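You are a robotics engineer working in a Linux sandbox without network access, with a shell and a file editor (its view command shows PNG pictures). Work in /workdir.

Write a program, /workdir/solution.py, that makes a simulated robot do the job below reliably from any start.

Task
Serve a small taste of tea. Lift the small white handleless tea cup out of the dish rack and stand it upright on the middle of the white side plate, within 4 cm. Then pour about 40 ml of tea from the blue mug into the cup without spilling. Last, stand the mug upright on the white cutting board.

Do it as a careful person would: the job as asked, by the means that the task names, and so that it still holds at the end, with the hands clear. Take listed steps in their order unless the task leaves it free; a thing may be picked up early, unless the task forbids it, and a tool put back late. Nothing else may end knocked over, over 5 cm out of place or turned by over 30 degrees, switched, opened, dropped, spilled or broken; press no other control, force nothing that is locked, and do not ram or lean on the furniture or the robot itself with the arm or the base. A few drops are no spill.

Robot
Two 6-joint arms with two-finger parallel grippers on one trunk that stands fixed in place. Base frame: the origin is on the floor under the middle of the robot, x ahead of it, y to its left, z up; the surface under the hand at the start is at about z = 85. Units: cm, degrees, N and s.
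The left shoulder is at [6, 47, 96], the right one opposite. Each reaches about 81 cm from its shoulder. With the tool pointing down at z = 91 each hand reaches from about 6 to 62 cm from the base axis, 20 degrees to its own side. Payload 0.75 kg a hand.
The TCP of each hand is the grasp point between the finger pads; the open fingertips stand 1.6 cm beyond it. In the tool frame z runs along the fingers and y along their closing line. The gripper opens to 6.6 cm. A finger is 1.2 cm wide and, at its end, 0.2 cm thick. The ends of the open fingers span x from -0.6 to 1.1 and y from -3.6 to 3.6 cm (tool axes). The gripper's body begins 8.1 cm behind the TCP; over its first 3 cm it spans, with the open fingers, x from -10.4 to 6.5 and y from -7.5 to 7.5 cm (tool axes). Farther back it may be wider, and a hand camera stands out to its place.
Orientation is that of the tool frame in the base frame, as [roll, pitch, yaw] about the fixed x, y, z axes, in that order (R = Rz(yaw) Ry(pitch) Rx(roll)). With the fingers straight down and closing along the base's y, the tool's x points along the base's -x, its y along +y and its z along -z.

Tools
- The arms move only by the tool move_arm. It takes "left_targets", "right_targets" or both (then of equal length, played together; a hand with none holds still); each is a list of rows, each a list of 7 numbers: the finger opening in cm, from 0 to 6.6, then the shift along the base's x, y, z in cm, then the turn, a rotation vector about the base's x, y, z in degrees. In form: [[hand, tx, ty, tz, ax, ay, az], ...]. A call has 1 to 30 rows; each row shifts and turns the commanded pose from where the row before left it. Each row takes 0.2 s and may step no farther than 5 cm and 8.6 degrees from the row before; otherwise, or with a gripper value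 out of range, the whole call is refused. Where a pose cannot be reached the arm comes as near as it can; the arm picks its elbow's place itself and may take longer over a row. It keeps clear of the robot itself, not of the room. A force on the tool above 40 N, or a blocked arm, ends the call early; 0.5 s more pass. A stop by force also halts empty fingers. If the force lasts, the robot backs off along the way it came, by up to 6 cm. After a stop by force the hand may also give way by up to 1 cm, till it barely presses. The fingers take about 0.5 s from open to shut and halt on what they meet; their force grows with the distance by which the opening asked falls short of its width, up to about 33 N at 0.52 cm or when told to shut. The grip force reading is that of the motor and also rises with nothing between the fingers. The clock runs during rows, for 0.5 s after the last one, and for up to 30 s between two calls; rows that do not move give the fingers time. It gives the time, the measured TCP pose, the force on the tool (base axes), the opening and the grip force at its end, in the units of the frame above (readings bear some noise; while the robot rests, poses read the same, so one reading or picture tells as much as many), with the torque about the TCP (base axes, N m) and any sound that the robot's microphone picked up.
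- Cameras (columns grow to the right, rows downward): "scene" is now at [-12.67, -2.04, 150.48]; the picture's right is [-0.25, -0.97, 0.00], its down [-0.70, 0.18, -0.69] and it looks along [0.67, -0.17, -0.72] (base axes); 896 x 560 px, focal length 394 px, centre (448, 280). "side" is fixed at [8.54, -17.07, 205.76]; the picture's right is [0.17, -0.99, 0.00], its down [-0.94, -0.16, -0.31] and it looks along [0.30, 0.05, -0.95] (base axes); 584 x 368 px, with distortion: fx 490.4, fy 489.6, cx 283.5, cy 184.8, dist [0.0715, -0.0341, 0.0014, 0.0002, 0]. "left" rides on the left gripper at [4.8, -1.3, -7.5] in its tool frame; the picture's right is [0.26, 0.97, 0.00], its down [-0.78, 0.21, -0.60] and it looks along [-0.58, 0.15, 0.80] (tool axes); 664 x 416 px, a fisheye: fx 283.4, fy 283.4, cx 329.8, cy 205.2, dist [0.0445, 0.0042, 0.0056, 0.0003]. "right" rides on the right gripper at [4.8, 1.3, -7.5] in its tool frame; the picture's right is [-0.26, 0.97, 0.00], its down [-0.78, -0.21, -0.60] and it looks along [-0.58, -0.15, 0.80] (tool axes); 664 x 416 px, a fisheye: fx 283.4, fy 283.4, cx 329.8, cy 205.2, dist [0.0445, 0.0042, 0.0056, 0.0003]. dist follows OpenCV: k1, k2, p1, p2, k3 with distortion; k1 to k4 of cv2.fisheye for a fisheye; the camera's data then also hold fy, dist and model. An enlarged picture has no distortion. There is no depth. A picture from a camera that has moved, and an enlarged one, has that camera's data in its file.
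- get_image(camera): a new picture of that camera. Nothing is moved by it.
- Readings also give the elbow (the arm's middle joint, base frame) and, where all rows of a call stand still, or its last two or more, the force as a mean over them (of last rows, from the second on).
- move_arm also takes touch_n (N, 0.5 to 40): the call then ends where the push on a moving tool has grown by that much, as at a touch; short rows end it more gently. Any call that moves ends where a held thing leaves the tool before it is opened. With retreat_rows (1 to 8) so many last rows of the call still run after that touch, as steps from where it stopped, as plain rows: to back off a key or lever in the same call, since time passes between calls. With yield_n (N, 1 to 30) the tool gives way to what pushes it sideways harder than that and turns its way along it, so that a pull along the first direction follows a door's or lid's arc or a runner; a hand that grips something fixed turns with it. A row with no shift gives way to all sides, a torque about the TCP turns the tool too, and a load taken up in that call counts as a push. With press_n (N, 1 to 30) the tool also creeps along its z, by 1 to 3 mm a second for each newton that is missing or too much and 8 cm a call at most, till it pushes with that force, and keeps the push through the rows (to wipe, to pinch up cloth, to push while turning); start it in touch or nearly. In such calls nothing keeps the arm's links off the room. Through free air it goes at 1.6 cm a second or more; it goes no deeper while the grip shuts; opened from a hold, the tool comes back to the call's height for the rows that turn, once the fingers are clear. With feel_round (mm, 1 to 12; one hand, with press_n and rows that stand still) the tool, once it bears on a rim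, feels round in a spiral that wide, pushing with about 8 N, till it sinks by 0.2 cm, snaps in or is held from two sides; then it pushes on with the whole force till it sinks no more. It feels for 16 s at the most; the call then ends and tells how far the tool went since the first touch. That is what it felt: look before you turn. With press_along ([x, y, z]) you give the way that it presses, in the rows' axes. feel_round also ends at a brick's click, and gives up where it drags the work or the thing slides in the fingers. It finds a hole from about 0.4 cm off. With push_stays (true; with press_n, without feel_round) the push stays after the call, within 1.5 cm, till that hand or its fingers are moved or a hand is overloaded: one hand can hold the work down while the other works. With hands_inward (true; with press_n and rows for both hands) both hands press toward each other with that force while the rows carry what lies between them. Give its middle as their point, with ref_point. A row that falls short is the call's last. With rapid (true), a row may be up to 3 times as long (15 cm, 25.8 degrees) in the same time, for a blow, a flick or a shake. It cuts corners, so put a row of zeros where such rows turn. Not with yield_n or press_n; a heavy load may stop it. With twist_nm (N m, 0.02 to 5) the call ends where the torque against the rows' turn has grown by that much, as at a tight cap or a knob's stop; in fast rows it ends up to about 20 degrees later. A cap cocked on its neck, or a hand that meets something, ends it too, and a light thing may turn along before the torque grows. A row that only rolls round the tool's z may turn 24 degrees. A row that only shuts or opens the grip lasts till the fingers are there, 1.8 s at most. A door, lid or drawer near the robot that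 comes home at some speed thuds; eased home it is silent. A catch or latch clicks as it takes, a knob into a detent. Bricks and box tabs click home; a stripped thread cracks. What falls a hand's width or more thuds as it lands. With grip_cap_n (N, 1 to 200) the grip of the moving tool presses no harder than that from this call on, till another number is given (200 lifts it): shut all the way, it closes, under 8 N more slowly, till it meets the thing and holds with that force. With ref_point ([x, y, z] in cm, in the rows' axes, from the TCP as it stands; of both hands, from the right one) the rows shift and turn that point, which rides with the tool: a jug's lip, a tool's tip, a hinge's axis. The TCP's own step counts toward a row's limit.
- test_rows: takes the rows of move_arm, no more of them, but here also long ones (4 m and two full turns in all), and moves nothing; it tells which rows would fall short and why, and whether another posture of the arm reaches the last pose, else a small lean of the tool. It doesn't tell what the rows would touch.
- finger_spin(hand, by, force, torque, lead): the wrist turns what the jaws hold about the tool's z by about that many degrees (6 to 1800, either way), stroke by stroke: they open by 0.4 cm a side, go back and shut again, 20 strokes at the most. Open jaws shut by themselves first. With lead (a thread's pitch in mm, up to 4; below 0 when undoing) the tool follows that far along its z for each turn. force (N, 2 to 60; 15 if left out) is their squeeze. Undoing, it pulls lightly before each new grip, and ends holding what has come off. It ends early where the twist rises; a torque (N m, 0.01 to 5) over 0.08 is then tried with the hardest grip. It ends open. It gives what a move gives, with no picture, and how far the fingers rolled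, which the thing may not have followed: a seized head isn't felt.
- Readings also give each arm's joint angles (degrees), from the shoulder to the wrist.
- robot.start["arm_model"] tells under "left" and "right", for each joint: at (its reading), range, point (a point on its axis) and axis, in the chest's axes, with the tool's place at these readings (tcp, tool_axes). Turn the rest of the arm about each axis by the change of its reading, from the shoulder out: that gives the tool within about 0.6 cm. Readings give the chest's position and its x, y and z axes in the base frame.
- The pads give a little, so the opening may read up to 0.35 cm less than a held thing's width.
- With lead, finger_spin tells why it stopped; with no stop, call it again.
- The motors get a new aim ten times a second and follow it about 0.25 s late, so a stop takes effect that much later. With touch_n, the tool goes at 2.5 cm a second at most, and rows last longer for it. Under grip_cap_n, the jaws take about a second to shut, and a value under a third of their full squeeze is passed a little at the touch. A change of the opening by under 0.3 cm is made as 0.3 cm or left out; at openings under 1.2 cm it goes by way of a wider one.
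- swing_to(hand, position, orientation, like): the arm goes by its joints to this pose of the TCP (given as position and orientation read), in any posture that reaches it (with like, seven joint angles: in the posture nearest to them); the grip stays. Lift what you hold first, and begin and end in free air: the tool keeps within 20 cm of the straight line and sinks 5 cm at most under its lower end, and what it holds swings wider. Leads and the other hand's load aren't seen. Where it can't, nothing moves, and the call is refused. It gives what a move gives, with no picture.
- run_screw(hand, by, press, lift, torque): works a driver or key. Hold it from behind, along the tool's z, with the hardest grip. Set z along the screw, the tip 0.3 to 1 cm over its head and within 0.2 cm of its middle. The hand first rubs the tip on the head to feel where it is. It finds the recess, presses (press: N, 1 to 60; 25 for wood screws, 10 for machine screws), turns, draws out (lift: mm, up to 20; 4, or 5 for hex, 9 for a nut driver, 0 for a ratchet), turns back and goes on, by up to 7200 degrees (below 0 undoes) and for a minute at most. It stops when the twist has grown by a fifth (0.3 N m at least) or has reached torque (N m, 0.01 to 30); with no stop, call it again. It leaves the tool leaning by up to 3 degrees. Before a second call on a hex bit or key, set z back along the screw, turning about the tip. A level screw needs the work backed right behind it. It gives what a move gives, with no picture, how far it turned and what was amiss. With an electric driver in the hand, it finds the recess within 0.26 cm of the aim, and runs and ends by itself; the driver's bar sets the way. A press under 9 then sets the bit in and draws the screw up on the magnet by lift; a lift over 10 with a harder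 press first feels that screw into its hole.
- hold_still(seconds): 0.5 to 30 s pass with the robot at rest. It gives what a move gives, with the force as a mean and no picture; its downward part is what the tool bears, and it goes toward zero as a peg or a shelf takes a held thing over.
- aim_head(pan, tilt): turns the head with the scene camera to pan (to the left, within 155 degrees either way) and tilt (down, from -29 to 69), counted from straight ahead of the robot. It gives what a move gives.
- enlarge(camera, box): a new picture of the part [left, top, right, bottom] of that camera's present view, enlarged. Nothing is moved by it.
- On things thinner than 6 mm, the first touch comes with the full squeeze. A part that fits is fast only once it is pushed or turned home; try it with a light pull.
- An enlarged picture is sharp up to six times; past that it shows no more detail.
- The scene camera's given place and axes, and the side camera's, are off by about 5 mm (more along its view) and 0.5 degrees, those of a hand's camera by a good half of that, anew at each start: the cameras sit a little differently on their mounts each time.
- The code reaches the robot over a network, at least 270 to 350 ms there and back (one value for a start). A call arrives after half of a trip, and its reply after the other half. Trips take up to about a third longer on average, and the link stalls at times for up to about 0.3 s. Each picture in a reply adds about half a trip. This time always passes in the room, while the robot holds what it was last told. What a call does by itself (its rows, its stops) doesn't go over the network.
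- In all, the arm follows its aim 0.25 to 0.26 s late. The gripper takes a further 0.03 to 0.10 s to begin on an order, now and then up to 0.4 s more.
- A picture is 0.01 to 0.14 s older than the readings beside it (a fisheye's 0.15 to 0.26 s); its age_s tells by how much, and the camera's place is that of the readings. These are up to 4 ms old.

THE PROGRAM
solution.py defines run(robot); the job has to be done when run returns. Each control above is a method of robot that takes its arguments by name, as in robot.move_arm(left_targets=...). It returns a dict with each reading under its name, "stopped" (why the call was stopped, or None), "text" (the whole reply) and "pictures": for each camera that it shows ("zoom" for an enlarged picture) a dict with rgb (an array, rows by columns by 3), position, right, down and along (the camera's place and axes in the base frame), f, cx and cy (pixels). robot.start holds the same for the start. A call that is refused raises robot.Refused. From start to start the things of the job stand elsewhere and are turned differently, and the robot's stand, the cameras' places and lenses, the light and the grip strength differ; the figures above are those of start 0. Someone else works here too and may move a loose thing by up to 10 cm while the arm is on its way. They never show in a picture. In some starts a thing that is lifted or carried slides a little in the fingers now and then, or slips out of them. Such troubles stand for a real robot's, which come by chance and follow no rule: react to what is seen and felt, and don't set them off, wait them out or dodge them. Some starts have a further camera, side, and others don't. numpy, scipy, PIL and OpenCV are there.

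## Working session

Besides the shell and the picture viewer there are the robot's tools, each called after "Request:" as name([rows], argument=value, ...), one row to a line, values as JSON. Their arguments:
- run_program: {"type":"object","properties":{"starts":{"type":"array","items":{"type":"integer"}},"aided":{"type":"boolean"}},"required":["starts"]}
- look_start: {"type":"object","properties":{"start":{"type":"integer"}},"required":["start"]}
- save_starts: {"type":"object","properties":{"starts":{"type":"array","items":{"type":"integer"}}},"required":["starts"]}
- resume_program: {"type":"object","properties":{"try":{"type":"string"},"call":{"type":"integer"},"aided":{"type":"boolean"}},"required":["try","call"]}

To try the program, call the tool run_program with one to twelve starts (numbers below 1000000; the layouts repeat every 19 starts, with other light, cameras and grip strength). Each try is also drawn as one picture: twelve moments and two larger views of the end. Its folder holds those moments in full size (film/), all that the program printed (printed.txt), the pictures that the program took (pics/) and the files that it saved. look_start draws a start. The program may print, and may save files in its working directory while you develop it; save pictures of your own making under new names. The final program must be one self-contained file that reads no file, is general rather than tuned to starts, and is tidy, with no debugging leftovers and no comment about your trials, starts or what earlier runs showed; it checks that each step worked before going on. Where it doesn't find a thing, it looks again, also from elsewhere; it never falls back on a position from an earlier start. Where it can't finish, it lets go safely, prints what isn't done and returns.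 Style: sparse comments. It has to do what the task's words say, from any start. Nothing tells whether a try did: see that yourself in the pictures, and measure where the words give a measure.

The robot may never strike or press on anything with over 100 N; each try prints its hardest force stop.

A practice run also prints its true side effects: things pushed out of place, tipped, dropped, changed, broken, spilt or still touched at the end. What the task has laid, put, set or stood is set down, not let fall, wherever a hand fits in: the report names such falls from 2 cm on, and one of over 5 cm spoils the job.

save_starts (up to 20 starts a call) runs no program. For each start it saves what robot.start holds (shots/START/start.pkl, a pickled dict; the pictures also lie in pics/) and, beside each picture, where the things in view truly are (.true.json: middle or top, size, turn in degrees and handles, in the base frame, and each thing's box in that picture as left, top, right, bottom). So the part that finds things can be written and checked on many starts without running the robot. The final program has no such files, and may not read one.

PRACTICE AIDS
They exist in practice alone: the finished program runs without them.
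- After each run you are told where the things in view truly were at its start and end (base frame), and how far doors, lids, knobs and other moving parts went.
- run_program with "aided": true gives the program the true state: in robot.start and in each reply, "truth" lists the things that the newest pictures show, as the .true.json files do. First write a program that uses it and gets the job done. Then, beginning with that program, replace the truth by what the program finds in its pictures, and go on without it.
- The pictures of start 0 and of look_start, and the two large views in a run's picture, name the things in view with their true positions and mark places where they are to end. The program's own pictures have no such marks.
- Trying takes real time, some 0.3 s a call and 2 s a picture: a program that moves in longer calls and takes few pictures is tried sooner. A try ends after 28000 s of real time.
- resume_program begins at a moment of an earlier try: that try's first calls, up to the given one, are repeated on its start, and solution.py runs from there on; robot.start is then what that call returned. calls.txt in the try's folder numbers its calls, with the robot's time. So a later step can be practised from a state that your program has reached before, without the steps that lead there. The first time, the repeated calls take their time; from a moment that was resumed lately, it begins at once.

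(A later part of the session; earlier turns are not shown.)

```bash
cd /workdir; ls; wc -l src/*.py; cat build.py; cat src/a_geom.py
```

```text
arm1.py
build.py
dev.py
dry.py
dry0.py
e1.py
e10.py
e2.py
e3.py
e4.py
e5.py
e6.py
e7.py
e8.py
e9.py
ed.py
kin0.py
lev.py
lib0.py
mont.py
pics
pour_run.sh
pourpics.py
runs
shots
solution.py
src
start0
t.py
tab.py
tab2.py
tm.py
tv1.py
tv2.py
tv3.py
tv4.py
tv5.py
tv6.py
vis0.py
x1.py
x2.py
x3.py
  115 src/a_geom.py
  262 src/b_vis.py
  237 src/c_arm.py
  184 src/d_plan.py
  408 src/e_job.py
 1206 total
import sys,glob
src=''.join(open(f).read() for f in sorted(glob.glob('/workdir/src/[a-e]_*.py')))
if len(sys.argv)>1 and sys.argv[1]=='final':
    src=''.join(l for l in src.splitlines(True) if not l.rstrip().endswith('#D'))
else:
    src+='''
np.set_printoptions(precision=2,suppress=True,linewidth=200)
def log(*a):
    with open('log.txt','a') as f: print(*a,file=f)
Kind.__repr__=lambda s:s.name
Grip.__repr__=lambda s:f'{s.kind.name}({s.out},{s.flip},{s.lean})'
Place.__repr__=lambda s:f'{s.at}@{s.yaw:.0f}'
def truth(job,tag):
    if job.robot.start.get('truth'):
        T=job.robot.get_image(camera='scene')['truth']
        log('   TRUE',tag,[(t['name'][-4:],t['centre'],t['yaw'],t['tilt'],t['foot_top_z'][0]) for t in T if t['name'] in('small tea cup','dish rack') or ('bowl' in t['name'] and 92.6<t['centre'][2]<93.2 or 'soup' in t['name'] and t['centre'][2]>97.2)])
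'''
    if len(sys.argv)>1: src+=open(sys.argv[1]).read()
open('/workdir/solution.py','w').write(src)
"""Serve a taste of tea: cup from the rack onto the plate, 40 ml from the mug, mug onto the board."""
from dataclasses import dataclass, replace

import cv2
import numpy as np
from scipy.optimize import brentq, least_squares
from scipy.spatial.transform import Rotation

norm = np.linalg.norm
UP = np.array([0.0, 0.0, 1.0])

COUNTER, COUNTER_FRONT = 85.0, 24.5
SERVING = 40.0
PLATE_RADIUS, PLATE_WELL, PLATE_RIM = 10.0, 0.6, 2.0
BOARD_HALF, BOARD_THICK = np.array([15.0, 9.5]), 1.1
RACK_HALF, RACK_DEPTH, RACK_SHELF, RACK_RAIL, RACK_TIER = 21.3, 22.0, 4.7, 11.3, 35.0


class Setback(Exception):
    """A step did not work; look again and retry."""


class Overload(Setback):
    """A move was stopped by force."""


@dataclass(frozen=True)
class Kind:
    name: str
    radius: float
    inner: float
    height: float
    depth: float
    edges: tuple


# edges: circles of the rim as (radius, +1 if it is darker outside, else -1)
CUP = Kind('cup', 3.1, 2.8, 7.0, 6.6, ((3.1, 1), (2.8, -1)))
MUG = Kind('mug', 3.9, 3.5, 9.5, 9.1, ((3.82, 1),))
HANDLE = np.array([[4.6, 0, -2.0], [6.0, 0, -2.0], [7.0, 0, -3.2], [7.2, 0, -4.6], [6.7, 0, -6.1],
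                   [5.7, 0, -7.1], [4.5, 0, -7.4]])


@dataclass
class Place:
    """Where a thing is; for a vessel, the middle of its rim and the way its handle points."""
    at: np.ndarray
    yaw: float = 0.0


# ---------------------------------------------------------------- geometry

def unit(v):
    return np.asarray(v, float) / norm(v)


def wrap(angle):
    return (angle + 180) % 360 - 180


def heading(angle):
    a = np.radians(angle)
    return np.stack([np.cos(a), np.sin(a), 0 * a], -1)


def bearing(v):
    return np.degrees(np.arctan2(v[1], v[0]))


def apart(a, b):
    return norm((np.asarray(a) - b)[..., :2], axis=-1)


def rot_y(angle):
    c, s = np.cos(np.radians(angle)), np.sin(np.radians(angle))
    return np.array([[c, 0, s], [0, 1, 0], [-s, 0, c]])


def rot_z(angle):
    c, s = np.cos(np.radians(angle)), np.sin(np.radians(angle))
    return np.array([[c, -s, 0], [s, c, 0], [0, 0, 1]])


def rotation(vector):
    return cv2.Rodrigues(np.radians(np.asarray(vector, float)))[0]


def rotvec(matrix):
    return Rotation.from_matrix(matrix).as_rotvec(degrees=True)


def angle_between(a, b):
    return np.degrees(np.arctan2(norm(np.cross(a, b)), a @ b))


def align(a, b):
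    """The least rotation that takes direction a to direction b."""
    axis = np.cross(a, b)
    return rotation(axis / (norm(axis) + 1e-12) * angle_between(a, b))


def across(n):
    a = unit(np.cross(n, [0.13, 0.99, 0.05] if abs(n[1]) < 0.9 else UP))
    return a, np.cross(n, a)


def ring(centre, normal, radius, count):
    a, b = across(normal)
    t = np.arange(count)[:, None] * 2 * np.pi / count
    return centre + radius * (np.cos(t) * a + np.sin(t) * b)


def grid(xs, ys, z):
    return np.stack(np.meshgrid(xs, ys, [z], indexing='ij'), -1)[:, :, 0]
```

```bash
cd /workdir; cat src/b_vis.py
```

```text
# ---------------------------------------------------------------- pictures

def project(pic, points):
    d = np.asarray(points, float) - pic['position']
    x, y, z = (d @ np.asarray(pic[axis]) for axis in ('right', 'down', 'along'))
    if pic.get('model') == 'fisheye':
        r = np.hypot(x, y) + 1e-9
        t = np.arctan2(r, z)
        scale = t * np.polyval([*pic['dist'][::-1], 1], t * t) / r
    else:
        scale = 1 / z
    return np.stack([pic['cx'] + pic['f'] * x * scale, pic['cy'] + pic.get('fy', pic['f']) * y * scale], -1)


def sample(image, uv):
    flat = uv.reshape(-1, 2).astype(np.float32)
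    padded = np.concatenate([flat, np.zeros((-len(flat) % 1024, 2), np.float32)]).reshape(-1, 1024, 2)
    out = cv2.remap(image, padded, None, cv2.INTER_LINEAR, borderMode=cv2.BORDER_REPLICATE)
    return out.reshape(-1, *image.shape[2:])[:len(flat)].reshape(*uv.shape[:-1], *image.shape[2:])


def whiteness(pic):
    return np.log(pic['rgb'].min(2).astype(np.float32) + 25)


def warmth(pic):
    rgb = pic['rgb'].astype(np.float32) + 25
    return np.log(rgb[..., 0] / rgb[..., 2])


def blueness(pic):
    r, g, b = np.moveaxis(pic['rgb'].astype(np.float32) + 12, 2, 0)
    return np.clip((np.log(b / r) - 0.45) / 0.3, 0, 1) * np.clip(np.log(b / g) / 0.2, 0, 1)


def slopes(image, sigma):
    """Gradient, scaled so that a step gives its own height."""
    smooth = cv2.GaussianBlur(image, (0, 0), sigma)
    return np.dstack([cv2.Sobel(smooth, cv2.CV_32F, *order) for order in ((1, 0), (0, 1))]) * sigma * 2.5 / 8


def edge_parts(slope, normal):
    """The fall in brightness along the normal, and the slope across it."""
    gx, gy, nx, ny = slope[..., 0], slope[..., 1], normal[..., 0], normal[..., 1]
    return -(gx * nx + gy * ny), np.abs(gx * ny - gy * nx)


def edge_score(slope, normal, full):
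    fall, cross = edge_parts(slope, normal)
    return np.clip((fall - 1.5 * cross) / full, 0, 1)


def search_outline(pic, centre, span, shapes, step, blur, full):
    """Slide level outlines (points, normals) about centre; gives the best score, place and shape index."""
    pad = int(max(np.abs(points).max() for points, _ in shapes) / step) + 2
    nx, ny = (int(s / step) for s in span)
    plane = centre + grid(np.arange(-nx - pad, nx + pad + 1) * step, np.arange(-ny - pad, ny + pad + 1) * step, 0)
    slope = slopes(sample(whiteness(pic), project(pic, plane)), blur / step)[..., ::-1]
    found = []
    for index, (points, normals) in enumerate(shapes):
        total = 0
        for (i, j), normal in zip(np.round(points[:, :2] / step).astype(int) + pad, normals.astype(np.float32)):
            total = total + edge_score(slope[i:i + 2 * nx + 1, j:j + 2 * ny + 1], normal, full)
        i, j = np.unravel_index(total.argmax(), total.shape)
        found.append((total[i, j] / len(points), plane[i + pad, j + pad], index))
    return max(found, key=lambda f: f[0])


def circles(edges):
    out = heading(np.arange(0, 360, 9.0))
    return np.vstack([r * out for r, _ in edges]), np.vstack([sign * out for _, sign in edges])


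def find_plate(pic):
    score, at, _ = search_outline(pic, np.array([42, 0, COUNTER + PLATE_RIM]), (18, 50),
                                  [circles([(PLATE_RADIUS, 1)])], 0.25, 0.4, 0.5)
    return score, Place(at)


def find_board(pic):
    along = np.linspace(-0.8, 0.8, 9)
    points = [[s, t, 0] for s in (-1, 1) for t in along[::2]] + [[t, s, 0] for s in (-1, 1) for t in along]
    points, normals = np.array(points) * [*BOARD_HALF, 0], np.trunc(points)
    yaws = np.arange(0, 180, 5.0)
    shapes = [(points @ rot_z(yaw).T, normals @ rot_z(yaw).T) for yaw in yaws]
    score, at, index = search_outline(pic, np.array([42, -10, COUNTER + BOARD_THICK]), (18, 55),
                                      shapes, 0.5, 0.6, 0.8)
    return score, Place(at, yaws[index])


def find_rack(pic):
    """The rack's front: two pale legs and a rail over the dark counter. Gives the middle between its feet."""
    leg = RACK_HALF - 1.3
    legs = [[0, s * leg, z] for s in (-1, 1) for z in (0.8, 2.5, 4.5)]
    rail = [[0, y, z] for y in np.linspace(-16, 16, 3) for z in (8.6, 10.2)]
    beside = [[0, s * leg + d, z] for s in (-1, 1) for d in (-2.8, 2.8) for z in (0.8, 2.5)]
    under = [[0, y, 6.6] for y in np.linspace(-16, 16, 5)] + [[0, s * leg, -1.2] for s in (-1, 1)]
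    bright = cv2.GaussianBlur(whiteness(pic), (0, 0), 1.5)
    places = grid(np.arange(42, 62, 0.25), np.arange(-20, 20, 0.25), COUNTER).reshape(-1, 3)
    pale, dark = (sample(bright, project(pic, places[:, None] + part)) for part in (legs + rail, beside + under))
    usual = np.median(pale, 1, keepdims=True)
    score = np.minimum(pale, usual).mean(1) - np.minimum(dark, usual).mean(1)
    return score.max(), Place(places[score.argmax()])


def find_mug(pic):
    """A blue wall under a mouth that is not blue."""
    places = grid(np.arange(25, 58, 0.5), np.arange(-62, 45, 0.5), COUNTER + MUG.height).reshape(-1, 3)
    facing = np.degrees(np.arctan2(*(pic['position'] - places)[:, 1::-1].T))
    side = places[:, None] + 3.7 * heading(facing[:, None] + np.linspace(-70, 70, 5))
    wall = np.concatenate([side - UP * drop for drop in (1.2, 4.5, 8)], 1)
    mouth = places[:, None] + 3.2 * heading(np.arange(0, 360, 45.0))
    blue = cv2.GaussianBlur(blueness(pic), (0, 0), 1.5)
    score = sample(blue, project(pic, wall)).mean(1) - sample(blue, project(pic, mouth)).mean(1)
    return score.max(), Place(places[score.argmax()])


def find_handle(pic, rim):
    """The yaw at which a handle best explains the blue outside the mug's body."""
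    body = np.zeros(pic['rgb'].shape[:2], np.uint8)
    ends = np.vstack([ring(rim - UP * drop, UP, MUG.radius + 0.15, 48) for drop in (0, MUG.height)])
    cv2.fillConvexPoly(body, cv2.convexHull(project(pic, ends).astype(np.int32)), 1)
    gain = (blueness(pic) - 0.4) * (1 - body)
    width = int(1.1 * pic['f'] / norm(rim - pic['position']))

    def score(yaw):
        line = project(pic, rim + HANDLE @ rot_z(yaw).T).astype(np.int32)
        return gain[cv2.polylines(np.zeros_like(body), [line], False, 1, width) > 0].sum()
    return max(np.arange(-180, 180, 4.0), key=score)


def outline(pic, centre, normal, radius, count):
    uv = project(pic, ring(centre, normal, radius, count))
    tangent = np.roll(uv, -1, 0) - np.roll(uv, 1, 0)
    out = np.c_[tangent[:, 1], -tangent[:, 0]]
    out /= norm(out, axis=1, keepdims=True) + 1e-9
    return uv, out * np.sign(np.sum(out * (uv - uv.mean(0))))


def fit_rim(pic, image, centre, normal, edges, span, depth, tilt, full=0.08):
    """Fit a rim's circles; span, depth and tilt say how far it may be off across the view, along it and in angle.

    Gives its centre, its normal and the share of it that lies on edges in the picture.
    """
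    view, distance = unit(centre - pic['position']), norm(centre - pic['position'])
    sideways = np.array(across(view))
    pixels = (project(pic, centre + 0.1 * sideways) - project(pic, centre)) * 10
    per_cm = norm(pixels[0])

    steps = np.arange(-span, span + 1e-6, 0.12)
    shifts = grid(steps, steps, 0).reshape(-1, 3)[:, :2]
    shifts = shifts[norm(shifts, axis=1) <= span]
    slope = slopes(image, max(1.0, 0.09 * per_cm))
    layers = int(depth / distance / 0.03)
    starts = []
    for farther in np.arange(-layers, layers + 1) * 0.03:
        middle, score = centre + view * distance * farther, 0
        for radius, sign in edges:
            uv, out = outline(pic, middle, normal, radius, 48)
            score = score + edge_score(sample(slope, uv + (shifts @ pixels)[:, None]), sign * out, full).mean(1)
        starts.append((score.max(), middle + shifts[score.argmax()] @ sideways * (1 + farther)))
    x = np.r_[max(starts, key=lambda s: s[0])[1], 0, 0]

    leans = np.array(across(normal))

    def pose(x):
        return x[:3], unit(normal + np.radians(x[3:]) @ leans)

    def misses(x):
        return np.concatenate([((project(pic, ring(*pose(x), r, 120)) - uv) * out).sum(1) for r, uv, out in marks])

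    def residuals(x):
        e = misses(x) / max(0.7, 0.2 * reach * per_cm)
        return np.r_[np.sqrt(weights * np.log1p(e * e)) * np.sign(e), 2 * x[3:] / tilt,
                     2 * (x[:3] - centre) @ view / depth]

    slope = slopes(image, max(1.0, 0.035 * per_cm))
    for reach in (0.3, 0.2, 0.12, 0.08):
        s = np.linspace(-1, 1, 25) * max(2.0, reach * per_cm)
        marks, weights = [], np.zeros(0)
        for radius, sign in edges:
            uv, out = outline(pic, *pose(x), radius, 120)
            fall, cross = edge_parts(sample(slope, uv[:, None] + s[:, None] * out[:, None]), sign * out[:, None])
            inner = fall[:, 1:-1]
            peak = (inner >= fall[:, 2:]) & (inner >= fall[:, :-2]) & (inner > 1.5 * cross[:, 1:-1])
            merit = peak * np.minimum(inner / full, 2) * np.exp(-0.7 * (s[1:-1] / s[-1]) ** 2)
            k = merit.argmax(1) + 1
            lo, mid, hi = (fall[np.arange(120), k + d] for d in (-1, 0, 1))
            offset = s[k] + (s[1] - s[0]) * np.clip(0.5 * (lo - hi) / np.minimum(lo - 2 * mid + hi, -1e-9), -0.5, 0.5)
            inside = ((uv > 2) & (uv < np.array(image.shape[::-1]) - 3)).all(1)
            marks.append((radius, uv + offset[:, None] * out, out))
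            weights = np.r_[weights, np.minimum(merit.max(1), 1) * (merit.max(1) > 0.25) * inside]
        x = least_squares(residuals, x, method='lm', max_nfev=60).x
    return *pose(x), float(np.mean((weights > 0) * (np.abs(misses(x)) < max(1.0, 0.04 * per_cm))))


def fit_vessel(pic, kind, centre, normal, span, depth, tilt):
    image, full = (warmth(pic) + whiteness(pic) / 2, 0.3) if kind is MUG else (whiteness(pic), 0.08)
    return fit_rim(pic, image, centre, normal, kind.edges, span, depth, tilt, full)


def read_tea(pic, kind, rim):
    """Millilitres in a standing vessel from the dark edge on its far wall, and whether that edge is in sight.

    Without the edge it gives the most that could lie hidden.
    """
    step, eye = 0.03, pic['position']
    depths = np.arange(1.0, kind.depth, step)
    wall = rim + kind.inner * heading(bearing(rim - eye) + np.linspace(-25, 25, 41)) - depths[:, None, None] * UP
    through = eye + (wall - eye) * (rim[2] - eye[2]) / (wall[..., 2:] - eye[2])
    visible = apart(through, rim) < kind.inner - 0.12
    colours = sample(pic['rgb'].astype(np.float32), project(pic, wall))
    red, _, blue = np.log([np.median(c[v], 0) + 5 for c, v in zip(colours, visible) if v.sum() >= 8]).T

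    def shifted(profile, cm):
        return profile[np.clip(np.arange(len(profile)) + round(cm / step), 0, len(profile) - 1)]
    fall = shifted(blue, -0.09) - shifted(blue, 0.09)
    shading = shifted(blue, -0.3) - shifted(blue, -0.12)
    lasting = shifted(blue, -0.12) - shifted(blue, 0.5)
    browner = shifted(red - blue, 0.4) - shifted(red - blue, -0.1)
    edge = (fall - shading > 0.15) & (fall >= shifted(fall, step)) & (lasting > 0.3) & (browner > 0.06)
    depth = depths[edge.argmax()] + 0.08 if edge.any() else depths[len(blue) - 1] - 0.2
    return np.pi * kind.inner ** 2 * (kind.depth - depth), bool(edge.any())


# ---------------------------------------------------------------- pouring

READY_TILT, SWING_ROWS, HOLD_ROWS = 60.0, 7, 2


def lip_height(tilt):
    """Above the middle of the cup's rim, so that the mug's wall clears that rim."""
    return 1.5 + CUP.radius / np.tan(np.radians(tilt))


def dose_tilts(start, peak, per_row=1):
    """One brisk tip and return: a slow trickle would cling to the mug's wall."""
    u = np.arange(1, SWING_ROWS * per_row + 1) / (SWING_ROWS * per_row)
    rise = u - np.sin(2 * np.pi * u) / (2 * np.pi)
    return start + (peak - start) * np.r_[rise, np.ones(HOLD_ROWS * per_row), 1 - rise]


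def dose_volume(tea, peak):
    """Millilitres that one dose takes from a mug with this much tea, as flow over a weir."""
    r, heads, left = MUG.inner, np.linspace(0, 2.5, 26), tea
    stations = (np.arange(24) + 0.5) * MUG.depth / 24
    for tilt in np.radians(79 + 1.2 * (dose_tilts(READY_TILT, peak, 4) - 79)):
        wet = np.clip((heads[:, None] + stations * np.cos(tilt)) / np.sin(tilt), 0, 2 * r)
        held = (r * r * np.arccos(1 - wet / r) - (r - wet) * np.sqrt(wet * (2 * r - wet))).mean(1) * MUG.depth
        left -= 0.05 * 104 * np.interp(left, held, heads) ** 2.25
    return tea - left


def dose_peak(tea, amount):
    most = 90.0
    if dose_volume(tea, most) <= amount:
        return most
    if dose_volume(tea, READY_TILT) >= amount:
        return READY_TILT
    return brentq(lambda peak: dose_volume(tea, peak) - amount, READY_TILT, most, xtol=0.02)
```

```bash
cd /workdir; cat src/c_arm.py; cat src/d_plan.py
```

```text
# ---------------------------------------------------------------- arms

class Arm:
    # Shoulder to wrist; near full stretch the joints' friction reads as a large force.
    REACH, COMFORT = 58.0, 56.8

    def __init__(self, robot, side):
        self.robot, self.side, self.reading = robot, side, robot.start
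        model = robot.start['arm_model'][side]
        points, turn = np.array(model['point']), np.sign(model['axis'][0][2])
        self.signs = np.array([turn, 1, 1, turn, 1, turn])
        self.limits = np.delete(model['range'], 2, 0)
        self.shoulder = points[1] + robot.start['chest position']
        self.lengths = [norm(b - a) for a, b in
                        ((points[1], points[3]), (points[3], points[5]), (points[5], np.array(model['tcp'])))]
        upper = points[3] - points[1]
        self.bend = np.degrees(np.arctan2(upper @ heading(turn * model['at'][0]), upper[2])) - model['at'][1]
        self.hand = 1 if side == 'left' else -1
        self.opening = 6.6
        self.offset = np.zeros(3)  # this arm's frame minus the head camera's
        self.leaning = np.zeros(6)  # which way each joint last moved against its friction

    @property
    def joints(self):
        return np.delete(self.reading[self.side + '_joint angles'], 2) * self.signs

    @property
    def position(self):
        return np.array(self.reading[self.side + '_position'], float)

    @property
    def axes(self):
        return Rotation.from_euler('xyz', self.reading[self.side + '_orientation'], degrees=True).as_matrix()

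    @property
    def gap(self):
        return self.reading[self.side + '_opening']

    def forward(self, q):
        base = rot_z(q[0])
        fore = base @ rot_y(q[1] + q[2])
        axes = fore @ rot_z(q[3]) @ rot_y(q[4]) @ rot_z(q[5])
        links = np.c_[(base @ rot_y(q[1] + self.bend))[:, 2], fore[:, 2], axes[:, 2]]
        return self.shoulder + links @ self.lengths, axes

    def stretch(self, position, axes):
        return norm(position - self.lengths[2] * axes[:, 2] - self.shoulder)

    def inverse(self, position, axes, near=np.array([0, 0, 0, 0, 45.0, 0])):
        a, b, c = self.lengths
        wrist = position - c * axes[:, 2] - self.shoulder
        cosine = (wrist @ wrist - a * a - b * b) / (2 * a * b)
        if cosine > 1:
            return None
        elbow = np.arccos(cosine)
        lean = np.arctan2(norm(wrist[:2]), wrist[2]) - np.arctan2(b * np.sin(elbow), a + b * cosine)
        q1, q2, q3 = bearing(wrist), np.degrees(lean) - self.bend, np.degrees(elbow) + self.bend
        m = (rot_z(q1) @ rot_y(q2 + q3)).T @ axes
        q4, q5, q6 = bearing(m[:, 2]), np.degrees(np.arccos(np.clip(m[2, 2], -1, 1))), bearing([-m[2, 0], m[2, 1]])
        ways = near + wrap(np.array([[q1, q2, q3, q4, q5, q6], [q1, q2, q3, q4 + 180, -q5, q6 + 180]]) - near)
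        q = ways[np.abs(ways - near).sum(1).argmin()]
        return q if np.all((q > self.limits[:, 0] + 3) & (q < self.limits[:, 1] - 3)) else None

    def ease(self, position, axes, pivot, limit):
        """Tip the hand about a point of it toward the shoulder, as far as needed to stay in reach."""
        centre = position + axes @ pivot
        wrist, home = position - self.lengths[2] * axes[:, 2] - centre, self.shoulder - centre
        cosine = (wrist @ wrist + home @ home - limit ** 2) / (2 * norm(wrist) * norm(home))
        excess = angle_between(wrist, home) - np.degrees(np.arccos(np.clip(cosine, -1, 1)))
        if excess <= 0:
            return position, axes
        tip = rotation(unit(np.cross(wrist, home)) * min(excess, 25))
        return centre + tip @ (position - centre), tip @ axes

    def leg(self, q, start, end, pivot, pace, limit, long_way):
        change = end[1] @ start[1].T
        twist = bearing([change[0, 0] + change[1, 1], change[1, 0] - change[0, 1]])
        swing = rotvec(change @ rot_z(-twist))
        twist -= long_way * np.copysign(360, twist)
        a, b = (position + axes @ pivot for position, axes in (start, end))
        count = int(max(norm(b - a) / pace, np.hypot(twist, norm(swing)) / (2 + 1.6 * pace))) + 1
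        qs, spare = [q], max(0, self.stretch(*self.forward(q)) - limit)
        for t in np.arange(1, count + 1) / count:
            axes = rotation(swing * t) @ rot_z(twist * t) @ start[1]
            q = self.inverse(*self.ease(a + (b - a) * t - axes @ pivot, axes, pivot, limit + spare * (1 - t)), q)
            if q is None or np.abs(q - qs[-1]).max() > 30:
                return None
            qs.append(q)
        return qs[1:]

    def route(self, poses, pace, pivot=np.zeros(3), q=None, limit=COMFORT):
        """Joint angles along straight lines through the poses, pace cm apart; None if the arm can't follow."""
        qs = [self.joints if q is None else q]
        for start, end in zip([self.forward(qs[0]), *poses], poses):
            leg = (self.leg(qs[-1], start, end, pivot, pace, limit, False)
                   or self.leg(qs[-1], start, end, pivot, pace, limit, True))
            if not leg:
                return None
            qs += leg
        return qs[1:]

    def send(self, rows):
        rows = [[self.opening, *map(float, row)] for row in rows]
        for i in range(0, len(rows), 30):
            self.reading = self.robot.move_arm(**{self.side + '_targets': rows[i:i + 30]})
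            if why := self.reading['stopped']:
                self.leaning[:] = 0
                log('STOP', why, self.position, round(self.stretch(self.position, self.axes), 1)) #D
                raise (Overload if 'force' in why else Setback)(f'the {self.side} arm {why}')

    def trace(self, poses):
        """Shift the command by the steps between these poses."""
        rows = []
        for (p0, r0), (p1, r1) in zip(poses, poses[1:]):
            row = np.r_[p1 - p0, rotvec(r1 @ r0.T)]
            count = int(max(norm(row[:3]) / 4.9, norm(row[3:]) / 8.5)) + 1
            rows += [row / count] * count
        self.send(rows + [np.zeros(6)])

    def command(self, q):
        """The pose to ask for so that the joints, with their sag and friction, rest at q."""
        out = abs(self.lengths[:2] @ np.sin(np.radians([q[1] + self.bend, q[1] + q[2]]))) / 60
        friction = np.array([0.15, 0.25 + 1.05 * out, 0.4, 0.15, 0.2, 0.15])
        return self.forward(q + friction * self.leaning - out * np.array([0, 1.2, 1.2, 0, 0, 0]))

    def drive(self, qs, slowness):
        last, anchor = self.joints, self.joints
        poses = [self.command(last)]
        for goal in qs:
            elbow_step = np.interp(self.stretch(*self.forward(goal)), (50, 58), (8, 2))
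            for q in np.linspace(last, goal, slowness * (int(abs(goal[2] - last[2]) / elbow_step) + 1) + 1)[1:]:
                moved = np.abs(q - anchor) > 0.13
                self.leaning[moved], anchor[moved] = np.sign(q - anchor)[moved], q[moved]
                poses.append(self.command(q))
            last = goal
        self.trace(poses)

    def follow(self, qs):
        for slowness in (1, 2, 3, 3):
            try:
                return self.drive(qs, slowness)
            except Overload:
                if self.stretch(self.position, self.axes) < 55:
                    raise
                qs = qs[np.abs(qs - self.joints).max(1).argmin():]
        raise Setback(f'the {self.side} arm is blocked')

    def run(self, qs, tolerance, corrections=3):
        """Follow a route and correct the end; gives by how much it is still missed."""
        if qs is None:
            raise Setback(f'a pose is out of reach for the {self.side} arm')
        self.follow(qs)
        goal, strain = self.forward(qs[-1])[0], np.zeros(3)
        for _ in range(corrections):
            before = goal - self.position
            if norm(before) < tolerance:
                break
            self.follow(qs[-1:])
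            after = goal - self.position
            strain = (strain + after) * (norm(after - before) < 0.3 * norm(before))
        if norm(strain) > 1:
            self.send([np.r_[-strain / 3, 0, 0, 0]] * 3)
        log(self.side, 'at', self.position, 'miss', goal - self.position, 'corr', _, 'q', self.joints.round().astype(int), 'gap', self.gap, 't', self.reading['time']) #D
        return goal - self.position

    def go(self, poses, pace, tolerance, pivot=np.zeros(3), limit=COMFORT):
        return self.run(self.route(poses, pace, pivot, limit=limit), tolerance)

    def grip(self, opening):
        self.opening = opening
        self.send([np.zeros(6)] * 3)

    def lower(self, most):
        """Sink until the hand lags its command, then take that push off; tells whether it met something."""
        (x, y, top), axes, step, lag = self.position, self.axes, 0.35, 0.0
        while lag < 0.9 and self.position[2] > top - most:
            height = self.position[2]
            self.follow(self.route([(np.array([x, y, height - step]), axes)], 1, limit=60) or [self.joints])
            sunk = height - self.position[2]
            lag = max(0.0, lag + step - 0.08 - sunk * 1.3)
            log('   sunk', round(sunk, 2), self.position) #D
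        if lag >= 0.9:
            self.send([[0, 0, 0.4, 0, 0, 0]] * 2)
        return lag >= 0.9

    def picture(self):
        return self.robot.get_image(camera=self.side)['pictures'][self.side]


@dataclass(frozen=True)
class Grip:
    """A pinch on a vessel's wall, at the angle out from its handle."""
    kind: Kind
    out: float
    flip: int = 1
    lean: float = 0.0

    @property
    def axes(self):
        y = heading(self.out) * self.flip
        return np.c_[np.cross(UP, y), y, -UP] @ rot_y(-self.lean)

    @property
    def point(self):
        if self.lean:  # slanted pads lie on a chord of the wall
            depth = np.interp(self.lean, (42, 57), (1.0, 0.45))
            return heading(self.out) * 2.5 + heading(self.out - 90) * 0.4 - UP * depth
        return heading(self.out) * (self.kind.radius + self.kind.inner - 0.1) / 2 - UP * 2.2

    @property
    def rim(self):
        """The middle of the rim in the tool frame."""
        return -self.point @ self.axes

    @property
    def foot(self):
        return self.rim - self.axes[2] * self.kind.height

    @property
    def opening(self):
        return 2.2 if self.lean else 3.0 if self.kind is MUG else 2.6

    def pose(self, rim, turn):
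        return rim + turn @ self.point, turn @ self.axes

    def upright(self, place, raised=0.0):
        return self.pose(place.at + UP * raised, rot_z(place.yaw))

    def tilted(self, lip, azimuth, tilt):
        """Tipped toward azimuth with the pinch on top and the lowest point of the rim at lip."""
        turn = rot_z(azimuth) @ rot_y(tilt)
        return self.pose(lip - turn[:, 0] * (self.kind.radius - 0.1), turn @ rot_z(180 - self.out))

    def pouring(self, cup, azimuth, tilt):
        return self.tilted(cup + UP * lip_height(tilt), azimuth, tilt)


# ---------------------------------------------------------------- planning

def hand_balls(arm, opening):
    """The gripper as balls (x, y, z, radius) in the tool frame."""
    fingers = [[0.2, s * (opening / 2 + out), z, r] for s in (-1, 1)
               for out, z, r in ((0.1, 1, 0.6), (0.4, -1, 0.8), (0.9, -3.5, 1.3), (1.4, -6, 1.8))]
    rail = [[x, y, -9.8, 1.7] for x in (-1.5, 1.5) for y in (-6, -3, 0, 3, 6)]
    camera = [[4.8, -1.3 * arm.hand, -9, 2.2]]
    bracket = [[-5, 0, -11.5, 2], [-7.5, 0, -11.5, 2], [-10, 0, -11.5, 2.5]]
    return np.array(fingers + rail + camera + bracket + [[0, 0, -14, 4], [0, 0, -19, 4.5]])


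def vessel_balls(kind):
    """A vessel as balls about the middle of its rim."""
    points = np.vstack([ring(-UP * drop, UP, kind.radius - 0.6, 10) for drop in (0.6, kind.height / 2, kind.height - 0.6)])
    points = np.vstack([points, HANDLE]) if kind is MUG else points
    return np.c_[points, np.full(len(points), 0.6)]


def placed(balls, position, axes):
    return np.c_[position + balls[:, :3] @ axes.T, balls[:, 3]]


def beyond(excess):
    """Distance from a solid, given how far a point exceeds each of its bounds."""
    return norm(np.maximum(excess, 0), axis=0) + np.minimum(np.max(excess, 0), 0)


class World(dict):
    """The places of the plate, board, rack, cup and mug in the head camera's frame."""

    def complete(self):
        return all(name in self for name in ('plate', 'board', 'rack', 'cup', 'mug'))

    def clearance(self, balls, skip=()):
        p = balls[:, :3]
        z = p[:, 2] - COUNTER
        board = np.abs((p - self['board'].at) @ rot_z(self['board'].yaw))[:, :2] - BOARD_HALF
        x, y = (p - self['rack'].at).T[:2]
        deep, wide = np.abs(x - RACK_DEPTH / 2) - RACK_DEPTH / 2, np.abs(y) - RACK_HALF
        handle = self['mug'].at + HANDLE @ rot_z(self['mug'].yaw).T
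        solids = [('counter', z),
                  ('plate', beyond([apart(p, self['plate'].at) - PLATE_RADIUS, z - PLATE_RIM])),
                  ('board', beyond([*board.T, z - BOARD_THICK])),
                  ('rack', beyond([deep, wide, z - RACK_RAIL])),
                  ('rack', beyond([deep, wide, RACK_TIER - z])),
                  ('rack', beyond([deep, np.abs(wide + 1.3) - 1.3])),
                  ('mug', norm(p[:, None] - handle, axis=2).min(1) - 0.8)]
        solids += [(k.name, beyond([apart(p, self[k.name].at) - k.radius, p[:, 2] - self[k.name].at[2]]))
                   for k in (CUP, MUG)]
        return min((distance - balls[:, 3]).min() for name, distance in solids if name not in skip)

    def in_rack(self, at):
        x, y = (at - self['rack'].at)[:2]
        return 0 < x < RACK_DEPTH and abs(y) < RACK_HALF

    def on_board(self, at, margin):
        return bool(np.all(np.abs((at - self['board'].at) @ rot_z(self['board'].yaw))[:2] < BOARD_HALF - margin))

    def rim_height(self, kind, at):
        if self.in_rack(at):
            return COUNTER + RACK_SHELF + kind.height
        if apart(at, self['plate'].at) < PLATE_RADIUS:
            return COUNTER + PLATE_WELL + kind.height
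        return COUNTER + BOARD_THICK * self.on_board(at, 0) + kind.height


def shifted_by(place, offset):
    return replace(place, at=place.at + offset)


class Planner:
    """Chooses grips, places and routes for one arm. Plans are tuples that begin with their cost."""
    DETOUR = 20

    def __init__(self, world, arm):
        self.world, self.arm = world, arm

    def strain(self, pose, grip):
        """The cost of gripping in this pose; infinite where it can't be done."""
        stretch = self.arm.stretch(*pose)
        q = self.arm.inverse(*pose) if stretch < Arm.REACH else None
        if q is None:
            return np.inf
        hand = placed(hand_balls(self.arm, grip.opening), pose[0] - self.arm.offset, pose[1])
        room = self.world.clearance(hand, (grip.kind.name, 'counter', 'plate'))
        excess = np.maximum([(stretch - 54) / 2, (abs(q[5]) - 100) / 35, abs(q[3]) / 80, (4 - room) / 1.5], 0)
        return excess @ excess if room > 1 else np.inf

    def room(self, qs, opening, grip=None, skip=()):
        """The least clearance of the hand and of what it holds along a route, once under way."""
        if not qs:
            return -np.inf
        balls = hand_balls(self.arm, opening)
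        if grip:
            balls, skip = np.vstack([balls, placed(vessel_balls(grip.kind), grip.rim, grip.axes.T)]), (grip.kind.name,)
        poses = map(self.arm.forward, qs[1:] or qs)
        return self.world.clearance(np.vstack([placed(balls, p - self.arm.offset, r) for p, r in poses]), skip)

    def roomiest(self, options, pace, grip=None):
        """Of several lists of poses, the first route with ample room, else the one with the most."""
        routes = [self.arm.route(poses, pace, grip.rim if grip else np.zeros(3)) for poses in options]
        return max(routes, key=lambda qs: min(self.room(qs, self.arm.opening, grip), 3))

    def handovers(self, kind, turns, giver):
        """Free places on the counter from which this arm can take the vessel, as (cost, place)."""
        options = []
        xs = COUNTER_FRONT + kind.radius + 1 - giver.offset[0] + np.r_[0, 1, 2:18:2]
        for at in grid(xs, np.arange(-13, 20.0), COUNTER + kind.height).reshape(-1, 3):
            out = bearing(self.arm.shoulder - at)
            for turn in turns:
                place, grip = Place(at, out - turn), Grip(kind, turn, -1)
                pose = grip.upright(shifted_by(place, self.arm.offset))
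                if self.arm.stretch(*pose) > Arm.REACH - 0.7:
                    continue
                room = self.world.clearance(placed(vessel_balls(kind), at, rot_z(place.yaw)), (kind.name, 'counter'))
                if room > 1.2:
                    cost = self.strain(pose, grip) + max(0, 3.5 - room) ** 2 / 2 + abs(at[0] - xs[1]) / 5 + abs(at[1]) / 6
                    options.append((self.DETOUR + cost, place))
        return sorted(options, key=lambda option: option[0])[:240]

    def carry(self, grip, goals, q):
        """(cost, goal, route) from the joint angles q to just above the best of the goals."""
        start, ends = self.arm.forward(q), []
        rim = start[0] + start[1] @ grip.rim
        for cost, goal in goals:
            pose = grip.upright(shifted_by(goal, self.arm.offset))
            cost += self.strain(pose, grip)
            if cost < np.inf:
                ends.append((cost + abs(self.arm.inverse(*pose)[5] - q[5]) / 120, goal))
        floor = COUNTER + self.arm.offset[2] + grip.kind.height
        for cost, goal in sorted(ends, key=lambda end: end[0])[:12]:
            there = shifted_by(goal, self.arm.offset)
            for height in (3.5, 6, 12):
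                rise = max(0, floor + height - rim[2])
                over = grip.upright(there, max(2, floor + height - there.at[2]))
                qs = self.arm.route([(start[0] + UP * rise, start[1]), over], 1.6, grip.rim, q)
                if self.room(qs, 1, grip) > 1.2:
                    down = self.arm.route([grip.upright(there, 2)], 1, grip.rim, qs[-1], Arm.REACH)
                    if down:
                        return cost + height / 4, goal, qs + down
        return np.inf, None, None

    def approach(self, grip, q):
        """(cost, azimuth, route) from the joint angles q to a tilted pose short of the cup."""
        cup = self.world['cup'].at + self.arm.offset
        side_on = bearing(self.world['eye'].at - cup) % 360 - 85
        best = np.inf, None, None
        for aside in (0, -8, 8, -16, 16):
            azimuth = side_on + aside
            tilting = [grip.pouring(cup + UP, azimuth, tilt) for tilt in (READY_TILT, 75, 90)]
            for index, behind in enumerate(self.behind(grip, azimuth)):
                cost = abs(aside) / 8 + index / 4
                qs = cost < best[0] and self.arm.route([behind, self.standoff(grip, azimuth)], 1.6, grip.rim, q)
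                tipping = qs and self.arm.route(tilting, 0.6, grip.rim, qs[-1])
                if tipping and np.abs(np.diff(tipping, axis=0)).max() < 12:  # clear of the wrist's dead point
                    room = min(self.room(qs, 1, grip), self.room(tipping, 1, skip=('cup', 'mug')) + 0.8)
                    cost += max(0, 3 - room) * 2
                    if room > 1.2 and cost < best[0]:
                        best = cost, azimuth, qs
        return best

    def behind(self, grip, azimuth):
        """Poses beside the cup in which the mug can turn between carrying and pouring."""
        cup = self.world['cup'].at + self.arm.offset
        return [grip.tilted(cup - heading(azimuth + turn) * 8 + UP * height, azimuth, 22)
                for turn in (-25, -50, 0, -75) for height in (6, 8)]

    def standoff(self, grip, azimuth):
        lip = self.world['cup'].at + self.arm.offset - heading(azimuth - 50) * 2.5 + UP * 6
        return grip.tilted(lip, azimuth, 52)

    def pinch(self, kind, grips, onward):
        """(cost, grip) for taking a free-standing vessel so that the plan onward(grip, q) is cheapest."""
        place, best = shifted_by(self.world[kind.name], self.arm.offset), (np.inf, None)
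        costs = [self.strain(grip.upright(place), grip) for grip in grips]
        for cost, grip in sorted(zip(costs, grips), key=lambda pair: pair[0]):
            if cost < best[0]:
                lift = self.arm.route([grip.upright(place, LIFT)], 4, grip.rim, self.arm.inverse(*grip.upright(place)))
                cost += onward(grip, lift[-1])[0] if lift else np.inf
                best = min(best, (cost, grip), key=lambda plan: plan[0])
        return best
```

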